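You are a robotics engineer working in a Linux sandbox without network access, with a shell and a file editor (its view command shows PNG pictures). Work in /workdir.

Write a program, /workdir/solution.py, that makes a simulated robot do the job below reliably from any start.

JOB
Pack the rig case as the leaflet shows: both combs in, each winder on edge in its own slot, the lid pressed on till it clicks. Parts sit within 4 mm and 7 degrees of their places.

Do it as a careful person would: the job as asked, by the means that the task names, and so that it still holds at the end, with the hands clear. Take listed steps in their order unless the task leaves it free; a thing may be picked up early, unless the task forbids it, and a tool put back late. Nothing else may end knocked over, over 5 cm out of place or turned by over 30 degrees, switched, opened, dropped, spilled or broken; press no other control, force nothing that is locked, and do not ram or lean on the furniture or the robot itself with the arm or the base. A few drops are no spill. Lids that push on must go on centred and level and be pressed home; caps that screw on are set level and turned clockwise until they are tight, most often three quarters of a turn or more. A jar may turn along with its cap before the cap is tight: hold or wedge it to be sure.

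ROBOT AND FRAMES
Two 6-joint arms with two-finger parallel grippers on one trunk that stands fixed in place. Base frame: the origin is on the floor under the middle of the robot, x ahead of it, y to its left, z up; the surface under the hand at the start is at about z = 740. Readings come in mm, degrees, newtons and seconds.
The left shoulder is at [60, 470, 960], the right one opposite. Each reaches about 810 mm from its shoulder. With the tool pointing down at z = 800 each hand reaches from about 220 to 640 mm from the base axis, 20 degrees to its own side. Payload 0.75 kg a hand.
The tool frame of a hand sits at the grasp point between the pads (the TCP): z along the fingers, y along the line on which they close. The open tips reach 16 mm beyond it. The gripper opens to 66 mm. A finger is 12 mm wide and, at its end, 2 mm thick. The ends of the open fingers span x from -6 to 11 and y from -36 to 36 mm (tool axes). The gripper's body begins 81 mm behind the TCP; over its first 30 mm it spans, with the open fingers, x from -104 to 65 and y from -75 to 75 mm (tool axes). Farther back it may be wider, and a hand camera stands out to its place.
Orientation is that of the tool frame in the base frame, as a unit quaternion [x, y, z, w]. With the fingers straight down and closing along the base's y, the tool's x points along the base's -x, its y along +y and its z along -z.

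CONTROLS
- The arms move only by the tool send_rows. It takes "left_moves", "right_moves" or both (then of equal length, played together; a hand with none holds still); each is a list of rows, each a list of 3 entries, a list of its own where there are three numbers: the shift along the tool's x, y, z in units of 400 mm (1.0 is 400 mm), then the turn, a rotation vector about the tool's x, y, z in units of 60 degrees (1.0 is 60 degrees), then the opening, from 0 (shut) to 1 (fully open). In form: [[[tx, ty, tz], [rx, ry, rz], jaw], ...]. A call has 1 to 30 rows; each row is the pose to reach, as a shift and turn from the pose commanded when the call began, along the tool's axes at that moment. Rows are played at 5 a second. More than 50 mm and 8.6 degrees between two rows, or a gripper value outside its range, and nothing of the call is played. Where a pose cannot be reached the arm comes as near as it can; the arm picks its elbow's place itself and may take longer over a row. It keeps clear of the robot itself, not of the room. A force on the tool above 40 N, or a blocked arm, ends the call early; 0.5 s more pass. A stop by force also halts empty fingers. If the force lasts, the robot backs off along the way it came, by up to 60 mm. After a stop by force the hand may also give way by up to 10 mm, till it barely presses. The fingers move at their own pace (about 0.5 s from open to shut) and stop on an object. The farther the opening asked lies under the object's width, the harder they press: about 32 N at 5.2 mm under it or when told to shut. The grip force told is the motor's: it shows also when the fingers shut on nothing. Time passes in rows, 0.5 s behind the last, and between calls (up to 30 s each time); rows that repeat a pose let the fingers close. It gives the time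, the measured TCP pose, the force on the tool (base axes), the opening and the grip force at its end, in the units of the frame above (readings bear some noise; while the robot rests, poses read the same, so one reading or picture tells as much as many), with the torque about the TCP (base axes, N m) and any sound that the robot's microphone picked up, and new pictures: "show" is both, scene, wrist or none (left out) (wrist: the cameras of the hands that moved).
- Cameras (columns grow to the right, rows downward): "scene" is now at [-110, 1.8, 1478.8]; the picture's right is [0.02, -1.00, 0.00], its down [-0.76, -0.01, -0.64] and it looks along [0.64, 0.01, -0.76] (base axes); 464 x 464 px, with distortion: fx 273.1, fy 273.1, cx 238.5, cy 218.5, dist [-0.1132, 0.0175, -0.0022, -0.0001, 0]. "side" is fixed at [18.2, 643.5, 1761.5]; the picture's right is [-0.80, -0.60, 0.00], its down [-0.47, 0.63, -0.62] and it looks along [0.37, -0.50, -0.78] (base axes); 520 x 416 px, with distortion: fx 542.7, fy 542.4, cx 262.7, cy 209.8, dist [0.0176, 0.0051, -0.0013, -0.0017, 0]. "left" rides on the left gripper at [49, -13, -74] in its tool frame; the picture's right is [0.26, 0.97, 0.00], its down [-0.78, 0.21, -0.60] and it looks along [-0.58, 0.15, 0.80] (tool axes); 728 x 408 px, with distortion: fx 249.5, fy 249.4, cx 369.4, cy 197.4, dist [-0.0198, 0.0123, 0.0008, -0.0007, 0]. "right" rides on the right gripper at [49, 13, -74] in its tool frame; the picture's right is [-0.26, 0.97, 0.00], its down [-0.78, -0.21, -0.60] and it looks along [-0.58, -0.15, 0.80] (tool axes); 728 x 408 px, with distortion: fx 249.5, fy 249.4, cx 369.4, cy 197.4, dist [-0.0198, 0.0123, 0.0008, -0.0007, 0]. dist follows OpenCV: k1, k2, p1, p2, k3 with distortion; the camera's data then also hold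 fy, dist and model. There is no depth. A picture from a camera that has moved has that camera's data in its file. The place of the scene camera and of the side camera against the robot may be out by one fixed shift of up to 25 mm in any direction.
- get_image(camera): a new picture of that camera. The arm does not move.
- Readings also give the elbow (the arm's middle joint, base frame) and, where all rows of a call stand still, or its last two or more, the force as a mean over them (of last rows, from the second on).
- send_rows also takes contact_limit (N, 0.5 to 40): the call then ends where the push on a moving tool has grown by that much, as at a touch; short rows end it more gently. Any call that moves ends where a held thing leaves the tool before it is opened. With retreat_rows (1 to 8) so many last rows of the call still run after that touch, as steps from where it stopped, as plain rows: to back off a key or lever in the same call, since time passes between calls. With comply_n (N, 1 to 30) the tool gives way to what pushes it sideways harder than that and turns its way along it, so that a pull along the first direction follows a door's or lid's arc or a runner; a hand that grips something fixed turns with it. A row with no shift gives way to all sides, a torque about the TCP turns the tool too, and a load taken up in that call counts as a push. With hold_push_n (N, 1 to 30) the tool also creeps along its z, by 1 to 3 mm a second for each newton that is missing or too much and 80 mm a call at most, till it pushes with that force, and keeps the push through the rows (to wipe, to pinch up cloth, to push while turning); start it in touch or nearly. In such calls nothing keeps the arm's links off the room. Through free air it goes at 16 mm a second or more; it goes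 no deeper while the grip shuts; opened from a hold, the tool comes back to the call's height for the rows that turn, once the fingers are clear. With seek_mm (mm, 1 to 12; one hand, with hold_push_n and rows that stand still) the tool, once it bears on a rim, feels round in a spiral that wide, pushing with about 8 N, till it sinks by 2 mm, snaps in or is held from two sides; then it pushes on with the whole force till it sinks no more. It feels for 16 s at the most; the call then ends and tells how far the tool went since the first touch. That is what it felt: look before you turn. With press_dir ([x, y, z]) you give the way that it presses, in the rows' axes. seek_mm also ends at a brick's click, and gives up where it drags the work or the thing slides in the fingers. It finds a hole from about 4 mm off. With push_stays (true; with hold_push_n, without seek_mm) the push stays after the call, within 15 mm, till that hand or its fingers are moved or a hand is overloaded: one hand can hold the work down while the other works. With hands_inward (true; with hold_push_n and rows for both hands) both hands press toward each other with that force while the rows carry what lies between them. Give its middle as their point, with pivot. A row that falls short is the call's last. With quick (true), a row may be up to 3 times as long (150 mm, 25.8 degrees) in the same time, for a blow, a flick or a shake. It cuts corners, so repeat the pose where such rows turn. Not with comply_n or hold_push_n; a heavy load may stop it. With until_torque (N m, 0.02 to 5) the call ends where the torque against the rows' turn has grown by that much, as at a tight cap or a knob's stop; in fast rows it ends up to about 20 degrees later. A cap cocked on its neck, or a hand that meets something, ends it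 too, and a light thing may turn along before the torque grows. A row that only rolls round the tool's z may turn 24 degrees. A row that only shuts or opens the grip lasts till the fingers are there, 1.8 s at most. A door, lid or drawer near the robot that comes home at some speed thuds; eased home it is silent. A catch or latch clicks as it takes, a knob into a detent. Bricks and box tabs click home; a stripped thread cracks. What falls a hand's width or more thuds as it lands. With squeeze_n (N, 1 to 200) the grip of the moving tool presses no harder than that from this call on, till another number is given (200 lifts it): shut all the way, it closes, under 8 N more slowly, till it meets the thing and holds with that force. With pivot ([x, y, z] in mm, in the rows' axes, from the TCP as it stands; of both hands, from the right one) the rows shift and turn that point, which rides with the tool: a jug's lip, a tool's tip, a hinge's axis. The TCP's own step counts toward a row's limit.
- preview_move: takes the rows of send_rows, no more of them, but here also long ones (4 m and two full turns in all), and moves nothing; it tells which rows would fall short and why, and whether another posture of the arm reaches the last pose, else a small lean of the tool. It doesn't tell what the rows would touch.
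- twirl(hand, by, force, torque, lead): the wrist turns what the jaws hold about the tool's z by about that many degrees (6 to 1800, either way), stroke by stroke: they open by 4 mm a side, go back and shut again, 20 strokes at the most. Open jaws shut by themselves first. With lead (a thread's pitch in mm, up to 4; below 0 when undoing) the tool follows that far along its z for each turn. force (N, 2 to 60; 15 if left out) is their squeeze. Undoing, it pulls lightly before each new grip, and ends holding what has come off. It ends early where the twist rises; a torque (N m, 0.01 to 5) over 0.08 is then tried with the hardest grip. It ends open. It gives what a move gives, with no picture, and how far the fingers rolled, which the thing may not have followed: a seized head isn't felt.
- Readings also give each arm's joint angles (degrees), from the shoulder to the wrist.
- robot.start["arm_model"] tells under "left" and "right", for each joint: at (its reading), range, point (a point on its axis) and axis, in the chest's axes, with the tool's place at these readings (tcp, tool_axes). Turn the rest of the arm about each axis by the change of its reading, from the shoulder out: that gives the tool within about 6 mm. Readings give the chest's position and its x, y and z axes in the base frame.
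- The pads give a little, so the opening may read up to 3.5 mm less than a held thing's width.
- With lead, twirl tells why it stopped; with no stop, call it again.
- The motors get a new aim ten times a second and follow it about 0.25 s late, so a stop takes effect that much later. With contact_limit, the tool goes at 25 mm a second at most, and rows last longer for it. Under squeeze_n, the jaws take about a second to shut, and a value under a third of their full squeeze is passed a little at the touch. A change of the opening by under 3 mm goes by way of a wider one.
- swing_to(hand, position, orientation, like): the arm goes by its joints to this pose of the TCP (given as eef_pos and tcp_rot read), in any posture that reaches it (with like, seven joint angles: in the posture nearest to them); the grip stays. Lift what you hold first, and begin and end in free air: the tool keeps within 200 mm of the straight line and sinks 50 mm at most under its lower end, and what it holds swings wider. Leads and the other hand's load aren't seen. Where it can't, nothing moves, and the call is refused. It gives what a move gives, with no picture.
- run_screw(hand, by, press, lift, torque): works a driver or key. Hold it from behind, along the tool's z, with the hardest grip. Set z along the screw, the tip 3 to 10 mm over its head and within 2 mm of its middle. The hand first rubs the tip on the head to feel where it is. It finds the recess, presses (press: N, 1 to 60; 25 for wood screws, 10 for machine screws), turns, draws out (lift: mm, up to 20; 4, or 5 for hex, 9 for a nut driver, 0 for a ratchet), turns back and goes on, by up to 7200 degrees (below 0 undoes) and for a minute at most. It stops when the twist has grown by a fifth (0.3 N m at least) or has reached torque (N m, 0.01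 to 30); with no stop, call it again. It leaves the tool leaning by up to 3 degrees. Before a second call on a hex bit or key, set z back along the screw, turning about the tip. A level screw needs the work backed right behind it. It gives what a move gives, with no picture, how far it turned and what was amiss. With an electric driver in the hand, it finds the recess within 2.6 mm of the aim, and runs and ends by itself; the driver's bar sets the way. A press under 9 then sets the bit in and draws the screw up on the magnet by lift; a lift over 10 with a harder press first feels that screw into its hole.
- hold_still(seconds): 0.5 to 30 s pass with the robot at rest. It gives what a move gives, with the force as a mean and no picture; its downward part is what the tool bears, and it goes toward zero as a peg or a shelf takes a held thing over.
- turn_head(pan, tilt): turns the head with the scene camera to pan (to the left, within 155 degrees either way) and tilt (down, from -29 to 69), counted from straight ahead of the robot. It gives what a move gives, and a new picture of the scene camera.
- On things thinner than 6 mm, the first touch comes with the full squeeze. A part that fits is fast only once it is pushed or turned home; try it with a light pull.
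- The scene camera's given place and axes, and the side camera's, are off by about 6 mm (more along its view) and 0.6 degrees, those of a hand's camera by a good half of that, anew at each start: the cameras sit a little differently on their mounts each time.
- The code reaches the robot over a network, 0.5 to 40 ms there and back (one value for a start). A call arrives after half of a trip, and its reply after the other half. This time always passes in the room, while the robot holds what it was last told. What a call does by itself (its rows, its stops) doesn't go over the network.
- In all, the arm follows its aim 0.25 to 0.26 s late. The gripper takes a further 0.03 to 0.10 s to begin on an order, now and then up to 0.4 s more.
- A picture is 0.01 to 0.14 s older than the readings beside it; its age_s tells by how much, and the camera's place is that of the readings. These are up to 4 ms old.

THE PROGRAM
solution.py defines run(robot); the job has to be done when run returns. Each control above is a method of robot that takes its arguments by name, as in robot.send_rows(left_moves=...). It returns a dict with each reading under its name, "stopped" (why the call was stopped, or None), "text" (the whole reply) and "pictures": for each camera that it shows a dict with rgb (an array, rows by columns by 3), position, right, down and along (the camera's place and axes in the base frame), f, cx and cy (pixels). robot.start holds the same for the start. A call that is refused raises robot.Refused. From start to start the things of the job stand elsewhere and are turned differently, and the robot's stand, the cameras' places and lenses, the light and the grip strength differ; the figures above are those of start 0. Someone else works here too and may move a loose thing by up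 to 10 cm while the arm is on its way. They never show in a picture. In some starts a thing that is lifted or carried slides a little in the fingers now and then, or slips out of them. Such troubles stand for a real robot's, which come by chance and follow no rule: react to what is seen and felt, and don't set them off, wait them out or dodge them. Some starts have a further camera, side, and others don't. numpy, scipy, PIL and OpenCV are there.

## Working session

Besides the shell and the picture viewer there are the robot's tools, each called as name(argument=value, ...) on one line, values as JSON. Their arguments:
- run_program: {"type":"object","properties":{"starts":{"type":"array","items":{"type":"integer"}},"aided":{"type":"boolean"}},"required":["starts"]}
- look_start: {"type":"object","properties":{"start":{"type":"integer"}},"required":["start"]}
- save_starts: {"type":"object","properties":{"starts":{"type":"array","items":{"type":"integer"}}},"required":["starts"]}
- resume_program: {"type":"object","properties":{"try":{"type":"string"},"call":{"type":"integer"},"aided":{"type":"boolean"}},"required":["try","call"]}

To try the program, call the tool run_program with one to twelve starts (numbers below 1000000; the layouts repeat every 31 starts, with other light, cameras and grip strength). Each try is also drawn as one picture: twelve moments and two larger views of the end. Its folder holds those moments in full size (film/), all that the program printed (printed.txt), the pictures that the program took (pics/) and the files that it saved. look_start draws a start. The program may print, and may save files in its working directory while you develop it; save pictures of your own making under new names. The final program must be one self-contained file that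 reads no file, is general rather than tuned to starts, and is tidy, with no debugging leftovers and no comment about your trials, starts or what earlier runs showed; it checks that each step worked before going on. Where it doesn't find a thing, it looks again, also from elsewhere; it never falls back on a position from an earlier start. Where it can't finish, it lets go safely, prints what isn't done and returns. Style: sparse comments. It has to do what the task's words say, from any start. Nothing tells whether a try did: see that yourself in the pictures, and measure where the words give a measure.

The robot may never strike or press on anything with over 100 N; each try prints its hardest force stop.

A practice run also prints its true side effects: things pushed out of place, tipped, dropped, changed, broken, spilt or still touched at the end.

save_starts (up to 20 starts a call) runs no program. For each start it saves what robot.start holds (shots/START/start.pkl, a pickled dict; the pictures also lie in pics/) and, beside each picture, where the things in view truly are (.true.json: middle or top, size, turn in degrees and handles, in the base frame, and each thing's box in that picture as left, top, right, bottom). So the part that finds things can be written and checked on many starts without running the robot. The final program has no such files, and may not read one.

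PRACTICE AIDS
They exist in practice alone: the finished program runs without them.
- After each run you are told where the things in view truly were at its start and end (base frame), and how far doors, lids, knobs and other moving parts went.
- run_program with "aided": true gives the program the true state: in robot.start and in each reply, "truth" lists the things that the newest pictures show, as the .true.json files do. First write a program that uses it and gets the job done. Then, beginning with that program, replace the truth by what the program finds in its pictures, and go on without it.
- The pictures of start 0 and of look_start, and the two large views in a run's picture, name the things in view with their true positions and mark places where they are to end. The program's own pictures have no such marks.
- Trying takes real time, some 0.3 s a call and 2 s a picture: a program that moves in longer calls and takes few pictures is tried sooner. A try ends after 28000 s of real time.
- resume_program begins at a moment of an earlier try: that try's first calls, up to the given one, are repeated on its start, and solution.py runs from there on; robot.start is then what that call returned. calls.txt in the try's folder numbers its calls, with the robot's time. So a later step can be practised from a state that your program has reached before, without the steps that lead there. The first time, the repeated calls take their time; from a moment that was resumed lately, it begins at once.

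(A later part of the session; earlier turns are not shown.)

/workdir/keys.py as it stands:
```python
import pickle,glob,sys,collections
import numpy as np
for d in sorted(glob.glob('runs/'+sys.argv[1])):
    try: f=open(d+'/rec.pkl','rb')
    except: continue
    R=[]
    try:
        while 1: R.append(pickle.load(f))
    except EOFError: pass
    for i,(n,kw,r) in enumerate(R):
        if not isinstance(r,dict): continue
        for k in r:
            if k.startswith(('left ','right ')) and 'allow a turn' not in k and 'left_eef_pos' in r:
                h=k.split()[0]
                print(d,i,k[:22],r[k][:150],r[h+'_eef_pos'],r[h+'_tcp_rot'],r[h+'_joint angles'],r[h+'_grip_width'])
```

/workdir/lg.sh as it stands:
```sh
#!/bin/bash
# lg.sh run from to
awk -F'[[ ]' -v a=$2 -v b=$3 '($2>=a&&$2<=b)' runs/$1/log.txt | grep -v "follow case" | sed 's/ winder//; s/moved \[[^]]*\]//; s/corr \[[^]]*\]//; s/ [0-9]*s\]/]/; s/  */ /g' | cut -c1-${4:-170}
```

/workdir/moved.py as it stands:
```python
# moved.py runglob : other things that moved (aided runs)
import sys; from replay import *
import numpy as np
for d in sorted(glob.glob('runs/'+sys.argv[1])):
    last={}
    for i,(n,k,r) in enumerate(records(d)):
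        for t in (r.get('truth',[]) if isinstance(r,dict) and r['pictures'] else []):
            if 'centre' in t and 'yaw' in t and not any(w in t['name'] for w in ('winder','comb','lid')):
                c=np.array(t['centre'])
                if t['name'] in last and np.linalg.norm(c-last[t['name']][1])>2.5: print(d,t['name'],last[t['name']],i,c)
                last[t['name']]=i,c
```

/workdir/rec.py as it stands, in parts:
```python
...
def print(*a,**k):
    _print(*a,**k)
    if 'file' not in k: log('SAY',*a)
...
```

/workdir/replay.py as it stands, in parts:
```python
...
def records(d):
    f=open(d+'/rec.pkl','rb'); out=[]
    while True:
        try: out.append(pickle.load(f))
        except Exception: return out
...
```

run_program(starts=[3100,3101,3102,3104,3105,3107,3108,3109,3110,3116,3120,3129], aided=true)

```text
start 3100: the program ran to its end; ended at 822 s after 557 calls; force stops 0; side effects: none; picture: runs/020_start3100/film.png
truly, at the start (base frame, mm): slotted comb middle [388.0, 126.0, 760.0], turned -19.0 degrees; long red winder middle [524.0, 307.0, 767.0], turned -90.0 degrees; long yellow winder middle [570.0, 307.0, 767.0], turned -90.0 degrees; long blue winder middle [409.0, 284.0, 767.0], turned -81.0 degrees; long orange winder middle [347.0, 313.0, 745.0], turned 99.0 degrees; long green winder middle [478.0, 307.0, 767.0], turned -90.0 degrees; slotted comb middle [414.0, -71.0, 760.0], turned 0.0 degrees; short blue winder middle [678.0, 351.0, 767.0], turned 39.0 degrees; short green winder middle [662.0, 265.0, 767.0], turned -107.0 degrees; short orange winder middle [512.0, 185.0, 767.0], turned -90.0 degrees; short red winder middle [357.0, 2.0, 755.0], turned 92.0 degrees; short yellow winder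 middle [558.0, 185.0, 767.0], turned -90.0 degrees; case lid middle [539.0, -291.0, 777.0], turned -169.0 degrees; case kit board middle [532.0, -5.0, 750.0], turned -90.0 degrees; rig case middle [557.0, -5.0, 764.0], turned -90.0 degrees
truly, at the end (base frame, mm): slotted comb middle [557.0, 41.0, 764.0], turned 90.0 degrees; long red winder middle [505.0, 40.0, 774.0], turned -90.0 degrees; long yellow winder middle [531.0, 41.0, 774.0], turned -90.0 degrees; long blue winder middle [557.0, 41.0, 774.0], turned 89.0 degrees; long orange winder middle [583.0, 42.0, 774.0], turned 91.0 degrees; long green winder middle [609.0, 41.0, 774.0], turned -91.0 degrees; slotted comb middle [558.0, -73.0, 764.0], turned -90.0 degrees; short blue winder middle [506.0, -73.0, 774.0], turned -90.0 degrees; short green winder middle [532.0, -71.0, 774.0], turned -90.0 degrees; short orange winder middle [559.0, -73.0, 774.0], turned -90.0 degrees; short red winder middle [584.0, -73.0, 774.0], turned 90.0 degrees; short yellow winder middle [610.0, -73.0, 774.0], turned -89.0 degrees; case lid middle [558.0, -4.0, 795.0], turned -90.0 degrees; red boot sock middle [577.0, 481.0, 743.0], its own corners (two of the hem, then the upper outer ends) [[758.0, 438.0, 746.0], [583.0, 565.0, 741.0], [382.0, 466.0, 742.0], [420.0, 400.0, 746.0]], the middle of its top edge [605.0, 470.0, 742.0], 100% lying open; red boot sock middle [577.0, 544.0, 745.0], its own corners (two of the hem, then the upper outer ends) [[757.0, 501.0, 748.0], [583.0, 628.0, 743.0], [384.0, 528.0, 743.0], [420.0, 465.0, 752.0]], the middle of its top edge [605.0, 534.0, 746.0], 100% lying open
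The case is packed and its lid has clicked.

start 3101: the program ran to its end; ended at 1108 s after 682 calls; force stops 0; side effects: none; picture: runs/020_start3101/film.png
truly, at the start (base frame, mm): slotted comb middle [328.0, 117.0, 760.0], turned -168.0 degrees; long red winder middle [474.0, 257.0, 767.0], turned -90.0 degrees; long yellow winder middle [520.0, 257.0, 767.0], turned -90.0 degrees; long blue winder middle [382.0, 257.0, 767.0], turned -90.0 degrees; long orange winder middle [566.0, 257.0, 767.0], turned -90.0 degrees; long green winder middle [428.0, 257.0, 767.0], turned -90.0 degrees; slotted comb middle [327.0, -114.0, 760.0], turned -178.0 degrees; short blue winder middle [627.0, 249.0, 767.0], turned -83.0 degrees; short green winder middle [617.0, 104.0, 767.0], turned 12.0 degrees; short orange winder middle [384.0, 123.0, 767.0], turned -84.0 degrees; short red winder middle [416.0, 135.0, 767.0], turned -90.0 degrees; short yellow winder middle [508.0, 135.0, 767.0], turned -90.0 degrees; case lid middle [564.0, -345.0, 777.0], turned -79.0 degrees; rig case middle [507.0, -55.0, 764.0], turned -90.0 degrees; case kit board middle [482.0, -55.0, 750.0], turned -90.0 degrees; red boot sock middle [527.0, 494.0, 745.0], its own corners (two of the hem, then the upper outer ends) [[708.0, 450.0, 748.0], [534.0, 578.0, 743.0], [334.0, 478.0, 743.0], [370.0, 415.0, 752.0]], the middle of its top edge [555.0, 483.0, 746.0], 100% lying open
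truly, at the end (base frame, mm): slotted comb middle [508.0, -9.0, 764.0], turned 90.0 degrees; long red winder middle [456.0, -11.0, 774.0], turned 90.0 degrees; long yellow winder middle [482.0, -10.0, 774.0], turned 90.0 degrees; long blue winder middle [509.0, -9.0, 774.0], turned 90.0 degrees; long orange winder middle [534.0, -9.0, 774.0], turned -90.0 degrees; long green winder middle [561.0, -10.0, 774.0], turned -90.0 degrees; slotted comb middle [507.0, -124.0, 764.0], turned 90.0 degrees; short blue winder middle [455.0, -124.0, 774.0], turned -90.0 degrees; short green winder middle [481.0, -124.0, 774.0], turned -90.0 degrees; short orange winder middle [507.0, -124.0, 774.0], turned -89.0 degrees; short red winder middle [533.0, -123.0, 774.0], turned -90.0 degrees; short yellow winder middle [559.0, -123.0, 774.0], turned -90.0 degrees; case lid middle [508.0, -54.0, 795.0], turned 90.0 degrees; red boot sock middle [527.0, 494.0, 745.0], its own corners (two of the hem, then the upper outer ends) [[708.0, 450.0, 748.0], [534.0, 578.0, 743.0], [334.0, 478.0, 743.0], [370.0, 415.0, 752.0]], the middle of its top edge [555.0, 483.0, 746.0], 100% lying open; red boot sock middle [527.0, 431.0, 743.0], its own corners (two of the hem, then the upper outer ends) [[708.0, 387.0, 746.0], [533.0, 515.0, 741.0], [333.0, 416.0, 742.0], [370.0, 350.0, 746.0]], the middle of its top edge [555.0, 419.0, 742.0], 100% lying open
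comb: not where it was
comb: not seen between the fingers
comb: not where it was
The case is packed and its lid has clicked.

start 3102: the program ran to its end; ended at 987 s after 601 calls; force stops 0; side effects: none; picture: runs/020_start3102/film.png
truly, at the start (base frame, mm): slotted comb middle [311.0, -110.0, 755.0], turned -178.0 degrees; long red winder middle [474.0, 157.0, 767.0], turned -90.0 degrees; long yellow winder middle [520.0, 157.0, 767.0], turned -90.0 degrees; long blue winder middle [344.0, 156.0, 767.0], turned 121.0 degrees; long orange winder middle [652.0, 57.0, 755.0], turned -90.0 degrees; long green winder middle [428.0, 157.0, 767.0], turned -90.0 degrees; slotted comb middle [630.0, -126.0, 760.0], turned 6.0 degrees; short blue winder middle [670.0, 196.0, 751.0], turned -116.0 degrees; short green winder middle [600.0, 35.0, 767.0], turned -90.0 degrees; short orange winder middle [375.0, -170.0, 767.0], turned 103.0 degrees; short red winder middle [375.0, 57.0, 767.0], turned 17.0 degrees; short yellow winder middle [508.0, 35.0, 767.0], turned -90.0 degrees; case lid middle [480.0, -444.0, 777.0], turned -21.0 degrees; rig case middle [507.0, -155.0, 764.0], turned -90.0 degrees; case kit board middle [482.0, -155.0, 750.0], turned -90.0 degrees; case leaflet middle [799.0, -237.0, 873.0], turned -89.0 degrees
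truly, at the end (base frame, mm): slotted comb middle [508.0, -110.0, 764.0], turned -90.0 degrees; long red winder middle [456.0, -110.0, 774.0], turned -90.0 degrees; long yellow winder middle [481.0, -111.0, 774.0], turned -91.0 degrees; long blue winder middle [508.0, -108.0, 774.0], turned 88.0 degrees; long orange winder middle [533.0, -110.0, 774.0], turned 89.0 degrees; long green winder middle [559.0, -109.0, 774.0], turned -90.0 degrees; slotted comb middle [506.0, -224.0, 764.0], turned -90.0 degrees; short blue winder middle [454.0, -225.0, 774.0], turned 91.0 degrees; short green winder middle [480.0, -224.0, 774.0], turned -90.0 degrees; short orange winder middle [506.0, -224.0, 774.0], turned 90.0 degrees; short red winder middle [532.0, -224.0, 774.0], turned 91.0 degrees; short yellow winder middle [558.0, -223.0, 774.0], turned -89.0 degrees; case lid middle [507.0, -155.0, 796.0], turned 90.0 degrees; red boot sock middle [527.0, 394.0, 745.0], its own corners (two of the hem, then the upper outer ends) [[708.0, 350.0, 748.0], [534.0, 478.0, 743.0], [334.0, 378.0, 743.0], [370.0, 315.0, 752.0]], the middle of its top edge [555.0, 383.0, 746.0], 100% lying open; red boot sock middle [527.0, 331.0, 743.0], its own corners (two of the hem, then the upper outer ends) [[708.0, 287.0, 746.0], [533.0, 415.0, 741.0], [333.0, 316.0, 742.0], [370.0, 250.0, 746.0]], the middle of its top edge [555.0, 319.0, 742.0], 100% lying open
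long green winder: not where it was
short blue winder: does not sit right
The case is packed and its lid has clicked.

start 3104: the program ran to its end; ended at 828 s after 553 calls; force stops 0; side effects: none; picture: runs/020_start3104/film.png
truly, at the start (base frame, mm): slotted comb middle [414.0, 101.0, 760.0], turned 0.0 degrees; long red winder middle [524.0, 307.0, 767.0], turned -90.0 degrees; long yellow winder middle [570.0, 307.0, 767.0], turned -90.0 degrees; long blue winder middle [432.0, 307.0, 767.0], turned -90.0 degrees; long orange winder middle [719.0, 286.0, 763.0], turned -162.0 degrees; long green winder middle [384.0, 305.0, 767.0], turned -113.0 degrees; slotted comb middle [414.0, -71.0, 760.0], turned 0.0 degrees; short blue winder middle [687.0, 108.0, 767.0], turned -85.0 degrees; short green winder middle [344.0, 87.0, 745.0], turned 110.0 degrees; short orange winder middle [512.0, 185.0, 767.0], turned -90.0 degrees; short red winder middle [344.0, -140.0, 745.0], turned -70.0 degrees; short yellow winder middle [558.0, 185.0, 767.0], turned -90.0 degrees; case lid middle [502.0, -327.0, 777.0], turned -161.0 degrees; case kit board middle [532.0, -5.0, 750.0], turned -90.0 degrees; rig case middle [557.0, -5.0, 764.0], turned -90.0 degrees; red boot sock middle [577.0, 544.0, 745.0], its own corners (two of the hem, then the upper outer ends) [[758.0, 500.0, 748.0], [584.0, 628.0, 743.0], [384.0, 528.0, 743.0], [420.0, 465.0, 752.0]], the middle of its top edge [605.0, 533.0, 746.0], 100% lying open
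truly, at the end (base frame, mm): slotted comb middle [557.0, 41.0, 764.0], turned 90.0 degrees; long red winder middle [505.0, 42.0, 774.0], turned -90.0 degrees; long yellow winder middle [531.0, 41.0, 774.0], turned -89.0 degrees; long blue winder middle [557.0, 40.0, 774.0], turned -90.0 degrees; long orange winder middle [583.0, 40.0, 774.0], turned 89.0 degrees; long green winder middle [609.0, 40.0, 774.0], turned 90.0 degrees; slotted comb middle [557.0, -74.0, 764.0], turned -90.0 degrees; short blue winder middle [505.0, -74.0, 774.0], turned -90.0 degrees; short green winder middle [531.0, -72.0, 774.0], turned 90.0 degrees; short orange winder middle [556.0, -74.0, 774.0], turned -90.0 degrees; short red winder middle [583.0, -74.0, 774.0], turned 90.0 degrees; short yellow winder middle [609.0, -74.0, 774.0], turned -90.0 degrees; case lid middle [558.0, -4.0, 796.0], turned -90.0 degrees; red boot sock middle [577.0, 481.0, 743.0], its own corners (two of the hem, then the upper outer ends) [[758.0, 437.0, 746.0], [583.0, 565.0, 741.0], [383.0, 466.0, 742.0], [420.0, 400.0, 746.0]], the middle of its top edge [605.0, 469.0, 742.0], 100% lying open; red boot sock middle [577.0, 544.0, 745.0], its own corners (two of the hem, then the upper outer ends) [[758.0, 500.0, 748.0], [584.0, 628.0, 743.0], [384.0, 528.0, 743.0], [420.0, 465.0, 752.0]], the middle of its top edge [605.0, 533.0, 746.0], 100% lying open
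The case is packed and its lid has clicked.

start 3105: the program ran to its end; ended at 685 s after 468 calls; force stops 0; side effects: none; picture: runs/020_start3105/film.png
truly, at the start (base frame, mm): slotted comb middle [364.0, 101.0, 760.0], turned 0.0 degrees; long red winder middle [474.0, 307.0, 767.0], turned -90.0 degrees; long yellow winder middle [520.0, 307.0, 767.0], turned -90.0 degrees; long blue winder middle [327.0, 256.0, 767.0], turned -94.0 degrees; long orange winder middle [566.0, 307.0, 767.0], turned -90.0 degrees; long green winder middle [428.0, 307.0, 767.0], turned -90.0 degrees; slotted comb middle [325.0, -143.0, 760.0], turned -9.0 degrees; short blue winder middle [618.0, 21.0, 767.0], turned -105.0 degrees; short green winder middle [600.0, 185.0, 767.0], turned -90.0 degrees; short orange winder middle [656.0, 279.0, 764.0], turned -25.0 degrees; short red winder middle [416.0, 185.0, 767.0], turned -90.0 degrees; short yellow winder middle [508.0, 185.0, 767.0], turned -90.0 degrees; case lid middle [478.0, -347.0, 777.0], turned 83.0 degrees; case kit board middle [482.0, -5.0, 750.0], turned -90.0 degrees; rig case middle [507.0, -5.0, 764.0], turned -90.0 degrees
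truly, at the end (base frame, mm): slotted comb middle [507.0, 40.0, 764.0], turned 90.0 degrees; long red winder middle [455.0, 42.0, 774.0], turned -90.0 degrees; long yellow winder middle [480.0, 41.0, 774.0], turned -90.0 degrees; long blue winder middle [507.0, 41.0, 774.0], turned -90.0 degrees; long orange winder middle [533.0, 40.0, 774.0], turned 90.0 degrees; long green winder middle [559.0, 40.0, 774.0], turned -90.0 degrees; slotted comb middle [508.0, -74.0, 764.0], turned 90.0 degrees; short blue winder middle [456.0, -73.0, 774.0], turned -90.0 degrees; short green winder middle [482.0, -73.0, 774.0], turned -88.0 degrees; short orange winder middle [508.0, -74.0, 774.0], turned -90.0 degrees; short red winder middle [534.0, -74.0, 774.0], turned 90.0 degrees; short yellow winder middle [560.0, -74.0, 774.0], turned 92.0 degrees; case lid middle [507.0, -5.0, 795.0], turned -90.0 degrees; red boot sock middle [527.0, 481.0, 743.0], its own corners (two of the hem, then the upper outer ends) [[708.0, 437.0, 746.0], [533.0, 565.0, 741.0], [333.0, 466.0, 742.0], [370.0, 400.0, 746.0]], the middle of its top edge [555.0, 469.0, 742.0], 100% lying open; red boot sock middle [527.0, 544.0, 745.0], its own corners (two of the hem, then the upper outer ends) [[708.0, 500.0, 748.0], [534.0, 628.0, 743.0], [334.0, 528.0, 743.0], [370.0, 465.0, 752.0]], the middle of its top edge [555.0, 533.0, 746.0], 100% lying open
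The case is packed and its lid has clicked.

start 3107: the program ran to its end; ended at 669 s after 458 calls; force stops 0; side effects: none; picture: runs/020_start3107/film.png
truly, at the start (base frame, mm): slotted comb middle [442.0, -105.0, 760.0], turned -91.0 degrees; long red winder middle [474.0, 357.0, 767.0], turned -90.0 degrees; long yellow winder middle [520.0, 357.0, 767.0], turned -90.0 degrees; long blue winder middle [382.0, 357.0, 767.0], turned -90.0 degrees; long orange winder middle [641.0, 344.0, 767.0], turned 22.0 degrees; long green winder middle [428.0, 357.0, 767.0], turned -90.0 degrees; slotted comb middle [346.0, -2.0, 760.0], turned 34.0 degrees; short blue winder middle [621.0, 127.0, 767.0], turned 61.0 degrees; short green winder middle [636.0, 233.0, 767.0], turned 57.0 degrees; short orange winder middle [462.0, 235.0, 767.0], turned -90.0 degrees; short red winder middle [335.0, 313.0, 767.0], turned 60.0 degrees; short yellow winder middle [508.0, 235.0, 767.0], turned -90.0 degrees; case lid middle [492.0, -249.0, 777.0], turned -177.0 degrees; rig case middle [507.0, 45.0, 764.0], turned -90.0 degrees; case kit board middle [482.0, 45.0, 750.0], turned -90.0 degrees
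truly, at the end (base frame, mm): slotted comb middle [508.0, -24.0, 764.0], turned -90.0 degrees; long red winder middle [455.0, 90.0, 774.0], turned -90.0 degrees; long yellow winder middle [481.0, 91.0, 774.0], turned -90.0 degrees; long blue winder middle [506.0, 93.0, 774.0], turned -91.0 degrees; long orange winder middle [532.0, 89.0, 774.0], turned -90.0 degrees; long green winder middle [558.0, 91.0, 774.0], turned -91.0 degrees; slotted comb middle [507.0, 90.0, 764.0], turned -90.0 degrees; short blue winder middle [456.0, -25.0, 774.0], turned 90.0 degrees; short green winder middle [482.0, -24.0, 774.0], turned -90.0 degrees; short orange winder middle [508.0, -24.0, 774.0], turned -90.0 degrees; short red winder middle [534.0, -26.0, 774.0], turned 88.0 degrees; short yellow winder middle [560.0, -25.0, 774.0], turned -91.0 degrees; case lid middle [507.0, 45.0, 795.0], turned -90.0 degrees; red boot sock middle [527.0, 531.0, 743.0], its own corners (two of the hem, then the upper outer ends) [[708.0, 487.0, 746.0], [533.0, 615.0, 741.0], [333.0, 516.0, 742.0], [370.0, 450.0, 746.0]], the middle of its top edge [555.0, 519.0, 742.0], 100% lying open; red boot sock middle [527.0, 594.0, 745.0], its own corners (two of the hem, then the upper outer ends) [[708.0, 550.0, 748.0], [534.0, 678.0, 743.0], [334.0, 578.0, 743.0], [370.0, 515.0, 752.0]], the middle of its top edge [555.0, 583.0, 746.0], 100% lying open
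The case is packed and its lid has clicked.

start 3108: the program ran to its end; ended at 624 s after 439 calls; force stops 0; side effects: none; picture: runs/020_start3108/film.png
truly, at the start (base frame, mm): slotted comb middle [364.0, 151.0, 760.0], turned 0.0 degrees; long red winder middle [474.0, 357.0, 767.0], turned -90.0 degrees; long yellow winder middle [540.0, 377.0, 767.0], turned -86.0 degrees; long blue winder middle [382.0, 357.0, 767.0], turned -90.0 degrees; long orange winder middle [566.0, 357.0, 767.0], turned -90.0 degrees; long green winder middle [652.0, 250.0, 755.0], turned 93.0 degrees; slotted comb middle [364.0, -21.0, 760.0], turned 0.0 degrees; short blue winder middle [602.0, 345.0, 767.0], turned 103.0 degrees; short green winder middle [600.0, 235.0, 767.0], turned -90.0 degrees; short orange winder middle [307.0, 274.0, 755.0], turned -100.0 degrees; short red winder middle [416.0, 235.0, 767.0], turned -90.0 degrees; short yellow winder middle [410.0, 110.0, 767.0], turned 90.0 degrees; case lid middle [454.0, -281.0, 777.0], turned 27.0 degrees; rig case middle [507.0, 45.0, 764.0], turned -90.0 degrees; case kit board middle [482.0, 45.0, 750.0], turned -90.0 degrees
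truly, at the end (base frame, mm): slotted comb middle [508.0, 90.0, 764.0], turned 90.0 degrees; long red winder middle [456.0, 89.0, 774.0], turned -90.0 degrees; long yellow winder middle [482.0, 90.0, 774.0], turned -89.0 degrees; long blue winder middle [508.0, 90.0, 774.0], turned -90.0 degrees; long orange winder middle [534.0, 90.0, 774.0], turned -90.0 degrees; long green winder middle [559.0, 89.0, 774.0], turned 90.0 degrees; slotted comb middle [508.0, -24.0, 764.0], turned -90.0 degrees; short blue winder middle [455.0, -23.0, 774.0], turned 90.0 degrees; short green winder middle [481.0, -24.0, 774.0], turned -90.0 degrees; short orange winder middle [507.0, -25.0, 774.0], turned -90.0 degrees; short red winder middle [534.0, -26.0, 774.0], turned -90.0 degrees; short yellow winder middle [560.0, -25.0, 774.0], turned 90.0 degrees; case lid middle [507.0, 45.0, 795.0], turned -90.0 degrees; red boot sock middle [527.0, 531.0, 743.0], its own corners (two of the hem, then the upper outer ends) [[708.0, 487.0, 746.0], [533.0, 615.0, 741.0], [333.0, 516.0, 742.0], [370.0, 450.0, 746.0]], the middle of its top edge [555.0, 519.0, 742.0], 100% lying open; red boot sock middle [527.0, 594.0, 745.0], its own corners (two of the hem, then the upper outer ends) [[708.0, 550.0, 748.0], [534.0, 678.0, 743.0], [334.0, 578.0, 743.0], [370.0, 515.0, 752.0]], the middle of its top edge [555.0, 583.0, 746.0], 100% lying open
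The case is packed and its lid has clicked.

start 3109: the program ran to its end; ended at 803 s after 544 calls; force stops 0; side effects: none; picture: runs/020_start3109/film.png
truly, at the start (base frame, mm): slotted comb middle [629.0, -66.0, 760.0], turned -9.0 degrees; long red winder middle [474.0, 257.0, 767.0], turned -90.0 degrees; long yellow winder middle [404.0, 0.0, 767.0], turned -85.0 degrees; long blue winder middle [382.0, 257.0, 767.0], turned -90.0 degrees; long orange winder middle [564.0, 311.0, 767.0], turned -7.0 degrees; long green winder middle [428.0, 257.0, 767.0], turned -90.0 degrees; slotted comb middle [300.0, -165.0, 748.0], turned -179.0 degrees; short blue winder middle [298.0, 95.0, 745.0], turned -95.0 degrees; short green winder middle [618.0, 235.0, 767.0], turned 140.0 degrees; short orange winder middle [462.0, 135.0, 767.0], turned -90.0 degrees; short red winder middle [295.0, 252.0, 745.0], turned 72.0 degrees; short yellow winder middle [508.0, 135.0, 767.0], turned -90.0 degrees; case lid middle [495.0, -361.0, 777.0], turned 163.0 degrees; rig case middle [507.0, -55.0, 764.0], turned -90.0 degrees; case kit board middle [482.0, -55.0, 750.0], turned -90.0 degrees
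truly, at the end (base frame, mm): slotted comb middle [507.0, -9.0, 764.0], turned -90.0 degrees; long red winder middle [455.0, -8.0, 774.0], turned -90.0 degrees; long yellow winder middle [481.0, -7.0, 774.0], turned -90.0 degrees; long blue winder middle [507.0, -10.0, 774.0], turned 90.0 degrees; long orange winder middle [533.0, -11.0, 774.0], turned -90.0 degrees; long green winder middle [559.0, -10.0, 774.0], turned -90.0 degrees; slotted comb middle [508.0, -123.0, 764.0], turned -90.0 degrees; short blue winder middle [456.0, -124.0, 774.0], turned -90.0 degrees; short green winder middle [482.0, -123.0, 774.0], turned -90.0 degrees; short orange winder middle [508.0, -123.0, 774.0], turned -90.0 degrees; short red winder middle [535.0, -124.0, 774.0], turned -90.0 degrees; short yellow winder middle [560.0, -123.0, 774.0], turned -90.0 degrees; case lid middle [508.0, -54.0, 796.0], turned 90.0 degrees; red boot sock middle [527.0, 494.0, 745.0], its own corners (two of the hem, then the upper outer ends) [[708.0, 450.0, 748.0], [534.0, 578.0, 743.0], [334.0, 478.0, 743.0], [370.0, 415.0, 752.0]], the middle of its top edge [555.0, 483.0, 746.0], 100% lying open; red boot sock middle [527.0, 431.0, 743.0], its own corners (two of the hem, then the upper outer ends) [[708.0, 387.0, 746.0], [533.0, 515.0, 741.0], [333.0, 416.0, 742.0], [370.0, 350.0, 746.0]], the middle of its top edge [555.0, 419.0, 742.0], 100% lying open
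The case is packed and its lid has clicked.

start 3110: the program ran to its end; ended at 843 s after 570 calls; force stops 0; side effects: none; picture: runs/020_start3110/film.png
truly, at the start (base frame, mm): slotted comb middle [428.0, 57.0, 760.0], turned -167.0 degrees; long red winder middle [524.0, 307.0, 767.0], turned -90.0 degrees; long yellow winder middle [570.0, 307.0, 767.0], turned -90.0 degrees; long blue winder middle [386.0, 323.0, 767.0], turned 86.0 degrees; long orange winder middle [701.0, 172.0, 755.0], turned -89.0 degrees; long green winder middle [478.0, 307.0, 767.0], turned -90.0 degrees; slotted comb middle [349.0, 34.0, 748.0], turned -176.0 degrees; short blue winder middle [724.0, 294.0, 755.0], turned 99.0 degrees; short green winder middle [650.0, 185.0, 767.0], turned -90.0 degrees; short orange winder middle [512.0, 185.0, 767.0], turned -90.0 degrees; short red winder middle [387.0, 218.0, 767.0], turned -15.0 degrees; short yellow winder middle [558.0, 185.0, 767.0], turned -90.0 degrees; case lid middle [567.0, -338.0, 777.0], turned 24.0 degrees; case kit board middle [532.0, -5.0, 750.0], turned -90.0 degrees; rig case middle [557.0, -5.0, 764.0], turned -90.0 degrees; red boot sock middle [577.0, 481.0, 743.0], its own corners (two of the hem, then the upper outer ends) [[758.0, 437.0, 746.0], [583.0, 565.0, 741.0], [383.0, 466.0, 742.0], [420.0, 400.0, 746.0]], the middle of its top edge [605.0, 469.0, 742.0], 100% lying open
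truly, at the end (base frame, mm): slotted comb middle [558.0, 41.0, 764.0], turned -90.0 degrees; long red winder middle [506.0, 41.0, 774.0], turned 90.0 degrees; long yellow winder middle [532.0, 41.0, 774.0], turned -88.0 degrees; long blue winder middle [558.0, 41.0, 774.0], turned 90.0 degrees; long orange winder middle [584.0, 39.0, 774.0], turned -90.0 degrees; long green winder middle [610.0, 39.0, 774.0], turned -90.0 degrees; slotted comb middle [558.0, -74.0, 764.0], turned 90.0 degrees; short blue winder middle [506.0, -72.0, 774.0], turned 90.0 degrees; short green winder middle [532.0, -73.0, 774.0], turned -92.0 degrees; short orange winder middle [558.0, -73.0, 774.0], turned -90.0 degrees; short red winder middle [584.0, -72.0, 774.0], turned 91.0 degrees; short yellow winder middle [609.0, -74.0, 774.0], turned -90.0 degrees; case lid middle [557.0, -5.0, 795.0], turned 90.0 degrees; red boot sock middle [577.0, 481.0, 743.0], its own corners (two of the hem, then the upper outer ends) [[758.0, 437.0, 746.0], [583.0, 565.0, 741.0], [383.0, 466.0, 742.0], [420.0, 400.0, 746.0]], the middle of its top edge [605.0, 469.0, 742.0], 100% lying open; red boot sock middle [577.0, 544.0, 745.0], its own corners (two of the hem, then the upper outer ends) [[758.0, 500.0, 748.0], [584.0, 628.0, 743.0], [384.0, 528.0, 743.0], [420.0, 465.0, 752.0]], the middle of its top edge [605.0, 533.0, 746.0], 100% lying open
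lid: not seen in the hand
lid: slipped out of the fingers
lid: not where it was
The case is packed and its lid has clicked.

start 3116: the program ran to its end; ended at 927 s after 608 calls; force stops 0; side effects: none; picture: runs/020_start3116/film.png
truly, at the start (base frame, mm): slotted comb middle [404.0, -40.0, 760.0], turned -166.0 degrees; long red winder middle [524.0, 157.0, 767.0], turned -90.0 degrees; long yellow winder middle [570.0, 157.0, 767.0], turned -90.0 degrees; long blue winder middle [432.0, 157.0, 767.0], turned -90.0 degrees; long orange winder middle [657.0, 186.0, 767.0], turned -15.0 degrees; long green winder middle [478.0, 157.0, 767.0], turned -90.0 degrees; slotted comb middle [398.0, -207.0, 760.0], turned 175.0 degrees; short blue winder middle [662.0, 133.0, 767.0], turned 16.0 degrees; short green winder middle [650.0, 35.0, 767.0], turned -90.0 degrees; short orange winder middle [462.0, 68.0, 767.0], turned -1.0 degrees; short red winder middle [384.0, 129.0, 767.0], turned -120.0 degrees; short yellow winder middle [680.0, -114.0, 767.0], turned 129.0 degrees; case lid middle [530.0, -470.0, 777.0], turned 24.0 degrees; rig case middle [557.0, -155.0, 764.0], turned -90.0 degrees; red boot sock middle [577.0, 394.0, 745.0], its own corners (two of the hem, then the upper outer ends) [[758.0, 350.0, 748.0], [584.0, 478.0, 743.0], [384.0, 378.0, 743.0], [420.0, 315.0, 752.0]], the middle of its top edge [605.0, 383.0, 746.0], 100% lying open; case kit board middle [532.0, -155.0, 750.0], turned -90.0 degrees
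truly, at the end (base frame, mm): slotted comb middle [558.0, -109.0, 764.0], turned 90.0 degrees; long red winder middle [506.0, -107.0, 774.0], turned -90.0 degrees; long yellow winder middle [532.0, -110.0, 774.0], turned -90.0 degrees; long blue winder middle [558.0, -109.0, 774.0], turned -91.0 degrees; long orange winder middle [584.0, -110.0, 774.0], turned -90.0 degrees; long green winder middle [610.0, -108.0, 774.0], turned -90.0 degrees; slotted comb middle [557.0, -223.0, 764.0], turned -90.0 degrees; short blue winder middle [505.0, -223.0, 774.0], turned 90.0 degrees; short green winder middle [531.0, -223.0, 774.0], turned -90.0 degrees; short orange winder middle [557.0, -224.0, 774.0], turned 90.0 degrees; short red winder middle [583.0, -222.0, 774.0], turned -89.0 degrees; short yellow winder middle [609.0, -225.0, 774.0], turned -90.0 degrees; case lid middle [557.0, -155.0, 796.0], turned -90.0 degrees; red boot sock middle [577.0, 394.0, 745.0], its own corners (two of the hem, then the upper outer ends) [[758.0, 350.0, 748.0], [584.0, 478.0, 743.0], [384.0, 378.0, 743.0], [420.0, 315.0, 752.0]], the middle of its top edge [605.0, 383.0, 746.0], 100% lying open; red boot sock middle [577.0, 331.0, 743.0], its own corners (two of the hem, then the upper outer ends) [[758.0, 287.0, 746.0], [583.0, 415.0, 741.0], [383.0, 316.0, 742.0], [420.0, 250.0, 746.0]], the middle of its top edge [605.0, 319.0, 742.0], 100% lying open
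The case is packed and its lid has clicked.

start 3120: the program ran to its end; ended at 712 s after 505 calls; force stops 0; side effects: none; picture: runs/020_start3120/film.png
truly, at the start (base frame, mm): slotted comb middle [364.0, 51.0, 760.0], turned 0.0 degrees; long red winder middle [651.0, 253.0, 766.0], turned 151.0 degrees; long yellow winder middle [520.0, 257.0, 767.0], turned -90.0 degrees; long blue winder middle [382.0, 257.0, 767.0], turned -90.0 degrees; long orange winder middle [566.0, 257.0, 767.0], turned -90.0 degrees; long green winder middle [428.0, 257.0, 767.0], turned -90.0 degrees; slotted comb middle [364.0, -121.0, 760.0], turned 0.0 degrees; short blue winder middle [554.0, 135.0, 767.0], turned -90.0 degrees; short green winder middle [600.0, 135.0, 767.0], turned -90.0 degrees; short orange winder middle [462.0, 135.0, 767.0], turned -90.0 degrees; short red winder middle [313.0, 228.0, 755.0], turned 87.0 degrees; short yellow winder middle [348.0, 163.0, 767.0], turned -175.0 degrees; case lid middle [477.0, -339.0, 777.0], turned 3.0 degrees; rig case middle [507.0, -55.0, 764.0], turned -90.0 degrees; case kit board middle [482.0, -55.0, 750.0], turned -90.0 degrees; red boot sock middle [527.0, 431.0, 743.0], its own corners (two of the hem, then the upper outer ends) [[708.0, 387.0, 746.0], [533.0, 515.0, 741.0], [333.0, 416.0, 742.0], [370.0, 350.0, 746.0]], the middle of its top edge [555.0, 419.0, 742.0], 100% lying open
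truly, at the end (base frame, mm): slotted comb middle [507.0, -10.0, 764.0], turned -90.0 degrees; long red winder middle [455.0, -12.0, 774.0], turned 90.0 degrees; long yellow winder middle [481.0, -12.0, 774.0], turned -88.0 degrees; long blue winder middle [507.0, -9.0, 774.0], turned -90.0 degrees; long orange winder middle [533.0, -12.0, 774.0], turned -90.0 degrees; long green winder middle [559.0, -10.0, 774.0], turned -90.0 degrees; slotted comb middle [508.0, -124.0, 764.0], turned 90.0 degrees; short blue winder middle [456.0, -123.0, 774.0], turned -91.0 degrees; short green winder middle [482.0, -124.0, 774.0], turned -90.0 degrees; short orange winder middle [508.0, -125.0, 774.0], turned -90.0 degrees; short red winder middle [534.0, -125.0, 774.0], turned -90.0 degrees; short yellow winder middle [560.0, -124.0, 774.0], turned -90.0 degrees; case lid middle [508.0, -55.0, 795.0], turned -90.0 degrees; red boot sock middle [527.0, 494.0, 745.0], its own corners (two of the hem, then the upper outer ends) [[708.0, 450.0, 748.0], [534.0, 578.0, 743.0], [334.0, 478.0, 743.0], [370.0, 415.0, 752.0]], the middle of its top edge [555.0, 483.0, 746.0], 100% lying open; red boot sock middle [527.0, 431.0, 743.0], its own corners (two of the hem, then the upper outer ends) [[708.0, 387.0, 746.0], [533.0, 515.0, 741.0], [333.0, 416.0, 742.0], [370.0, 350.0, 746.0]], the middle of its top edge [555.0, 419.0, 742.0], 100% lying open
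The case is packed and its lid has clicked.

start 3129: the program ran to its end; ended at 796 s after 544 calls; force stops 0; side effects: none; picture: runs/020_start3129/film.png
truly, at the start (base frame, mm): slotted comb middle [394.0, 71.0, 760.0], turned -141.0 degrees; long red winder middle [524.0, 307.0, 767.0], turned -90.0 degrees; long yellow winder middle [570.0, 307.0, 767.0], turned -90.0 degrees; long blue winder middle [597.0, 329.0, 767.0], turned -91.0 degrees; long orange winder middle [714.0, 337.0, 764.0], turned -162.0 degrees; long green winder middle [478.0, 307.0, 767.0], turned -90.0 degrees; slotted comb middle [400.0, -81.0, 760.0], turned -24.0 degrees; short blue winder middle [604.0, 185.0, 767.0], turned -90.0 degrees; short green winder middle [688.0, 236.0, 767.0], turned 82.0 degrees; short orange winder middle [512.0, 185.0, 767.0], turned -90.0 degrees; short red winder middle [376.0, 213.0, 767.0], turned -2.0 degrees; short yellow winder middle [659.0, 62.0, 767.0], turned -98.0 degrees; case lid middle [503.0, -319.0, 777.0], turned 115.0 degrees; case kit board middle [532.0, -5.0, 750.0], turned -90.0 degrees; rig case middle [557.0, -5.0, 764.0], turned -90.0 degrees; red boot sock middle [577.0, 481.0, 743.0], its own corners (two of the hem, then the upper outer ends) [[758.0, 437.0, 746.0], [583.0, 565.0, 741.0], [383.0, 466.0, 742.0], [420.0, 400.0, 746.0]], the middle of its top edge [605.0, 469.0, 742.0], 100% lying open
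truly, at the end (base frame, mm): slotted comb middle [555.0, 42.0, 764.0], turned -90.0 degrees; long red winder middle [503.0, 43.0, 774.0], turned -90.0 degrees; long yellow winder middle [529.0, 44.0, 774.0], turned -91.0 degrees; long blue winder middle [555.0, 43.0, 774.0], turned -90.0 degrees; long orange winder middle [581.0, 43.0, 774.0], turned 89.0 degrees; long green winder middle [607.0, 42.0, 774.0], turned 91.0 degrees; slotted comb middle [556.0, -72.0, 764.0], turned -90.0 degrees; short blue winder middle [504.0, -72.0, 774.0], turned -90.0 degrees; short green winder middle [530.0, -72.0, 774.0], turned 89.0 degrees; short orange winder middle [557.0, -71.0, 774.0], turned -90.0 degrees; short red winder middle [582.0, -71.0, 774.0], turned 90.0 degrees; short yellow winder middle [608.0, -70.0, 774.0], turned -90.0 degrees; case lid middle [556.0, -3.0, 796.0], turned -90.0 degrees; red boot sock middle [577.0, 481.0, 743.0], its own corners (two of the hem, then the upper outer ends) [[758.0, 437.0, 746.0], [583.0, 565.0, 741.0], [383.0, 466.0, 742.0], [420.0, 400.0, 746.0]], the middle of its top edge [605.0, 469.0, 742.0], 100% lying open; red boot sock middle [577.0, 544.0, 745.0], its own corners (two of the hem, then the upper outer ends) [[758.0, 500.0, 748.0], [584.0, 628.0, 743.0], [384.0, 528.0, 743.0], [420.0, 465.0, 752.0]], the middle of its top edge [605.0, 533.0, 746.0], 100% lying open
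The case is packed and its lid has clicked.
```

```bash
cd /workdir; python3 moved.py "020*"; python3 keys.py "020*" | cut -c1-200; grep -n "SAY\|STOPPED" runs/020_start31{01,02,10}/log.txt | cut -c1-150; python3 - <<'E'
from replay import *
R=records('runs/020_start3129'); last={}
for i,(n,k,r) in enumerate(R):
    if isinstance(r,dict) and r['pictures']:
        for t in r['truth']:
            if t['name'] in('rig case','case kit board') and last.get(t['name'])!=(t['centre'],t['yaw']): last[t['name']]=(t['centre'],t['yaw']); print(i,t['name'],last[t['name']])
E
```

```text
runs/020_start3102 36 right hand out of reac row 15 (row 15: the arm would meet the robot's body; short by 4.0 mm and 2.0 degrees) [271.4, -91.1, 805.5] [-0.511, 0.749, -0.411, -0.092] [73.4, 55.6, 0.
runs/020_start3101/log.txt:69:[74 131s] SAY comb: not where it was
runs/020_start3101/log.txt:120:[136 234s] SAY comb: not seen between the fingers
runs/020_start3101/log.txt:127:[146 259s] SAY comb: not where it was
runs/020_start3101/log.txt:651:[681 1104s] SAY The case is packed and its lid has clicked.
runs/020_start3102/log.txt:89:[100 177s] SAY long green winder: not where it was
runs/020_start3102/log.txt:484:[499 802s] SAY short blue winder: does not sit right
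runs/020_start3102/log.txt:592:[600 983s] SAY The case is packed and its lid has clicked.
runs/020_start3110/log.txt:492:[491 719s] SAY lid: not seen in the hand
runs/020_start3110/log.txt:510:[512 747s] SAY lid: slipped out of the fingers
runs/020_start3110/log.txt:516:[521 767s] SAY lid: not where it was
runs/020_start3110/log.txt:558:[569 839s] SAY The case is packed and its lid has clicked.
0 case kit board ([532.0, -5.0, 750.0], -90.0)
0 rig case ([557.0, -5.0, 764.0], -90.0)
77 case kit board ([531.0, -4.0, 750.0], -90.0)
77 rig case ([555.0, -4.0, 764.0], -90.0)
82 case kit board ([530.0, -4.0, 750.0], -90.0)
82 rig case ([555.0, -3.0, 764.0], -90.0)
539 rig case ([556.0, -3.0, 764.0], -90.0)
539 case kit board ([530.0, -3.0, 750.0], -90.0)
```

```bash
cd /workdir && ./lg.sh 020_start3129 45 84 120; echo; ./lg.sh 020_start3101 66 200 190 | grep -v "\] p \|confirm"
```

```text
[47] look left n 384 share 0.84 w 30.2
[47] follow comb True 294 0.94 est-true [0.5 0.1 0.4] yaw 0.1 tilt 1.6/2
[48] aligned off [-0.6 -0.9 36.9 -0.2 -0.2 -0.3]
[49] look left n 347 share 0.8 w 30.2
[49] follow comb True 297 0.93 est-true [-0.4 -0.3 0.3] yaw -0.3 tilt 0.4/0
[49] p 0.0 f 2.0 w 0 off [-0.6 -0.9 36.8 -0.1 -0.4 -0.2]
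[50] p 0.8 f 2.9 w 0 off [-0.7 -1.3 34.1 -0.3 -0.5 -0.4]
[52] p 0.0 f 2.4 w 0 off [0.7 0.1 29.4 -0.3 -0.1 0.4]
[54] p 0.0 f 2.2 w 0 off [0.9 -0.2 25.6 -0.2 -0.1 -0.1]
[55] p 2.6 f 3.3 w 0 off [1.5 -0.3 24.7 -0.3 -0.4 -0.2]
[56] p 0.6 f 1.7 w 0 off [-0.3 0.5 21.6 -0.1 -0.2 -0.1]
[57] p 0.0 f 2.0 w 0 off [-0.9 1.1 18.9 -0.1 -0.2 -0. ]
[58] p 0.0 f 3.6 w 0 off [-0.9 1. 14. 0.1 -0.1 -0.1]
[59] p 0.0 f 3.8 w 0 off [-0.7 0.6 12.5 0.1 -0.1 -0.1]
[60] p 0.6 f 3.2 w 0 off [-0.1 -0.1 11.6 0.1 -0.2 -0.1]
[61] p 3.7 f 6.8 w 0 off [0.8 -1.2 11.3 -0.1 -0.3 -0. ]
[62] p 4.0 f 6.4 w 0 off [0.8 -1.1 11.1 -0.1 -0.3 0. ]
[63] p 4.0 f 3.6 w 0 off [0.8 -0.8 10.6 -0.1 -0.4 0.1]
[64] p 3.3 f 3.5 w 0 off [0.6 -0.2 9.4 -0.1 -0.3 0.3]
[67] look left n 128 share 0.61 w 29.5
[67] follow comb True 292 0.95 est-true [-0.1 -0.6 2.3] yaw 0.0 tilt 4.6/5
[67] p 4.8 f 3.0 w 1 off [1. -2.2 9.8 0.4 -4.6 -1.9]
[68] p 6.9 f 5.2 w 1 off [1.5 -2.6 7.6 0.2 -4.9 -2.1]
[70] p 7.6 f 2.9 w 1 off [1.3 -2.5 7.8 -0.1 -5.1 -1.5]
[71] p 11.3 f 7.0 w 1 off [1.3 -2.3 7.7 -0.3 -5.3 -1.2]
[73] p 11.8 f 3.0 w 1 off [0.5 -0.7 7.7 -1.2 -5.5 0.2]
[74] p 10.9 f -0.1 w 1 off [-0.1 0.2 6.3 -1.8 -5.5 0.9]
[77] look left UNLOCATED n 109 share 0.48 w 29.5
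[77] follow comb True 288 0.98 est-true [-0.1 -0.9 1.3] yaw -0.6 tilt 3.8/4
[77] p 12.4 f 2.8 w 2 off [-0.6 -0.6 6.8 -0.9 -3.8 -0.8]
[79] p 11.9 f 2.4 w 2 off [-0.7 -0.4 5.8 -1.1 -3.7 -0.6]
[82] look left n 127 share 0.6 w 29.5
[82] follow comb True 320 0.97 est-true [2.7 -1.8 2.4] yaw -0.5 tilt 0.1/0
[82] p 9.0 f 0.7 w 3 off [1.1 -0.5 1.9 0. 0.1 -0.7]
[83] p 10.1 f 4.1 w 3 off [1.1 -0.4 1.9 -0.1 -0.1 -0.7]

[66] grasp off [-0. -0.3 1.3 -1. -0.8 0.4]
[69] look left n 127 share 0.77 w 29.0
[69] follow comb True 97 0.7 est-true [-0.9 1.2 0.3] yaw 0.4 tilt 177.8/3
[69] held [0. -1. -0.]
[71] look left n 372 share 0.88 w 29.0
[71] follow comb True 101 0.86 est-true [-0.2 -0.5 0.2] yaw 0.2 tilt 135.4/45
[71] PLAN comb at [-124.2 65.5 82.2] right aside cost 8.48 face 1 pad [39. -0. 7.8] pitch -8.0 skew [0. 0. 0.] goal [-130. 30. 14.8] lean 90.0
[74] look right n 549 share 0.88 w 46.9
[74] follow comb False 65 0.49 est-true [0.1 -0.7 0.3] yaw 0.3 tilt 135.4/45
[74] SAY comb: not where it was
[79] look left n 241 share 0.85 w 29.0
[80] aligned off [-1.2 0.2 14.2 -0.2 0.1 -0. ]
[81] look left n 199 share 0.86 w 29.0
[89] look left n 354 share 0.89 w 65.8
[89] follow comb True 140 0.83 est-true [-0.1 -0.1 0.4] yaw -0.4 tilt 179.5/0
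[89] released off [1.9 -2.1 0.2 -0.5 -0.1 -0.4]
[91] look left n 489 share 0.87 w 65.8
[91] PLAN comb at [-128.1 27.9 8.4] right pass cost 3.2 face 2 pad [13. -0. 1.5] pitch 24.0 skew [0. 0. 0.] goal [-124.2 64.4 85. ] lean 45.0
[94] look right n 378 share 0.93 w 66.1
[94] follow comb True 193 0.8 est-true [-0.2 0.2 0.3] yaw -0.4 tilt 179.7/0
[98] look right n 196 share 0.86 w 45.8
[98] follow comb True 163 0.82 est-true [-0. -0.1 0.8] yaw -0.6 tilt 179.5/0
[100] grasp off [-0.5 -0.6 0.6 1. -0.3 -0.3]
[103] look right n 255 share 0.88 w 29.0
[103] follow comb True 112 0.76 est-true [0.3 0.2 0.6] yaw -0.3 tilt 179.6/0
[103] held [0. -1. 0.]
[105] look right n 352 share 0.85 w 29.0
[105] follow comb True 96 0.63 est-true [-0.3 -1.6 2. ] yaw -2.0 tilt 135.0/45
[105] PLAN comb at [-124.3 65.4 84. ] left aside cost 8.61 face 1 pad [-39. 0. 7.8] pitch -0.0 skew [-5. 0. 0.] goal [-130. 30. 14.8] lean 90.0
[107] look left n 253 share 0.95 w 46.9
[107] follow comb True 80 0.62 est-true [-0.2 0.5 0.1] yaw -3.7 tilt 136.2/45
[111] look left n 127 share 0.88 w 32.9
[111] follow comb True 90 0.51 est-true [-0.3 -0.8 -0.2] yaw -4.3 tilt 136.0/45
[113] grasp off [-0.4 1. 0.7 1.2 2.4 1.4]
[118] look left n 199 share 0.93 w 16.1
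[118] follow comb True 102 0.6 est-true [-0.1 -1. 0.6] yaw -3.2 tilt 141.0/41
[118] held [0. -0. 1.]
[120] look left n 349 share 0.85 w 16.1
[121] aligned off [0.8 -0.1 16.5 -0.2 -0.1 -0. ]
[122] look left n 251 share 0.77 w 16.1
[129] look left n 353 share 0.82 w 66.1
[129] follow comb True 106 0.74 est-true [-0.4 -0.2 -0.2] yaw -0.2 tilt 90.6/90
[129] released off [-0.4 0.8 -0. -0.2 0.6 -0.2]
[129] PLAN comb at [-130.4 30.8 14.8] right pass cost 0.03 face 1 pad [39. 0. 7.8] pitch 24.0 skew [0. 0. 0.] goal [-124.2 64.4 85. ] lean 45.0
[132] look right n 360 share 0.88 w 65.8
[132] follow comb True 120 0.72 est-true [-0.3 -0.1 -0.2] yaw -0.2 tilt 90.7/90
[136] look right n 221 share 0.86 w 32.2
[136] follow comb False 19 0.1 est-true [-23.3 60.9 -0.2] yaw -4.2 tilt 90.7/89
[136] SAY comb: not seen between the fingers
[139] look right n 390 share 0.8 w 65.8
[143] look left n 406 share 0.85 w 66.1
[143] PLAN comb at [-130.3 30.9 14.8] left pass cost 0.28 face 1 pad [-39. 0. 7.8] pitch 32.0 skew [0. 0. 0.] goal [-124.2 64.4 85. ] lean 45.0
[146] look left n 356 share 0.9 w 66.1
[146] follow comb False 9 0.06 est-true [-23.3 61.9 -0.2] yaw -2.2 tilt 90.7/90
[146] SAY comb: not where it was
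[151] look right n 424 share 0.84 w 65.8
[151] identify comb 0.19
[153] look right n 663 share 0.86 w 65.8
[153] identify comb 0.72
[155] look right n 343 share 0.74 w 65.8
[159] look left n 388 share 0.85 w 66.1
[159] follow comb True 297 0.87 est-true [0.3 0.1 0.4] yaw 0.1 tilt 0.1/0
[159] PLAN comb at [-106.6 -30.7 15.3] right pass cost 0.17 face 3 pad [-39. 0. 7.8] pitch 16.0 skew [0. 0. 0.] goal [-124.2 64.4 85. ] lean 45.0
[162] look right n 557 share 0.78 w 65.8
[162] follow comb True 125 0.8 est-true [0.7 0.4 0.4] yaw 0.8 tilt 93.3/90
[162] missing long green 108 5
[162] missing long blue 90 30
[162] missing short red 327 189
[162] missing short orange 369 64
[166] look left n 490 share 0.83 w 66.1
[166] identify long green 0.75
[168] look left n 719 share 0.93 w 66.1
[168] identify long blue 0.84
[170] look left n 644 share 0.88 w 66.1
[170] identify short red 0.70
[170] identify short orange 0.74
[170] PLAN comb at [-106.3 -30.6 15.4] right pass cost 0.18 face 3 pad [-39. 0. 7.8] pitch 16.0 skew [0. 0. 0.] goal [-124.2 64.4 85. ] lean 45.0
[173] look right n 586 share 0.83 w 65.8
[173] follow comb True 137 0.87 est-true [0.7 0.4 0.6] yaw 0.7 tilt 94.0/90
[177] look right n 298 share 0.72 w 32.9
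[177] follow comb True 168 0.88 est-true [0.6 0.3 0.5] yaw 0.6 tilt 93.8/90
[179] grasp off [-0.4 0.2 0.8 0.1 -0.2 -0.1]
[182] look right n 404 share 0.8 w 15.7
[182] follow comb True 128 0.81 est-true [0. -0.1 -0.6] yaw 2.3 tilt 93.5/93
[182] held [-0. 0. -1.]
[184] look right n 394 share 0.77 w 15.7
[184] follow comb True 112 0.79 est-true [0.4 0.6 -0.4] yaw -0.3 tilt 45.1/45
[184] PLAN comb at [-124.6 63.6 82.6] left aside cost 8.42 face 0 pad [13. -0. 1.5] pitch -0.0 skew [0. 0. 0.] goal [-145. 30. 8.5] lean 0.0
[186] look left n 466 share 0.89 w 59.8
[186] follow comb True 197 0.98 est-true [0.2 0.5 0.3] yaw -0.0 tilt 45.2/45
[190] look left n 325 share 0.9 w 45.8
[190] follow comb True 249 0.94 est-true [0.2 -0.2 1.1] yaw -0.1 tilt 45.5/45
[192] grasp off [-0. 1.2 -1.7 -0.5 -0.6 -0.3]
[197] look left n 295 share 0.95 w 29.0
[197] follow comb True 285 0.97 est-true [-0.2 0.1 0.6] yaw -1.6 tilt 45.4/45
[197] held [0. -0. 1.]
[199] look left n 302 share 0.81 w 29.0
[200] aligned off [-1.7 0.7 11.7 0.2 -0.1 -0.1]
```

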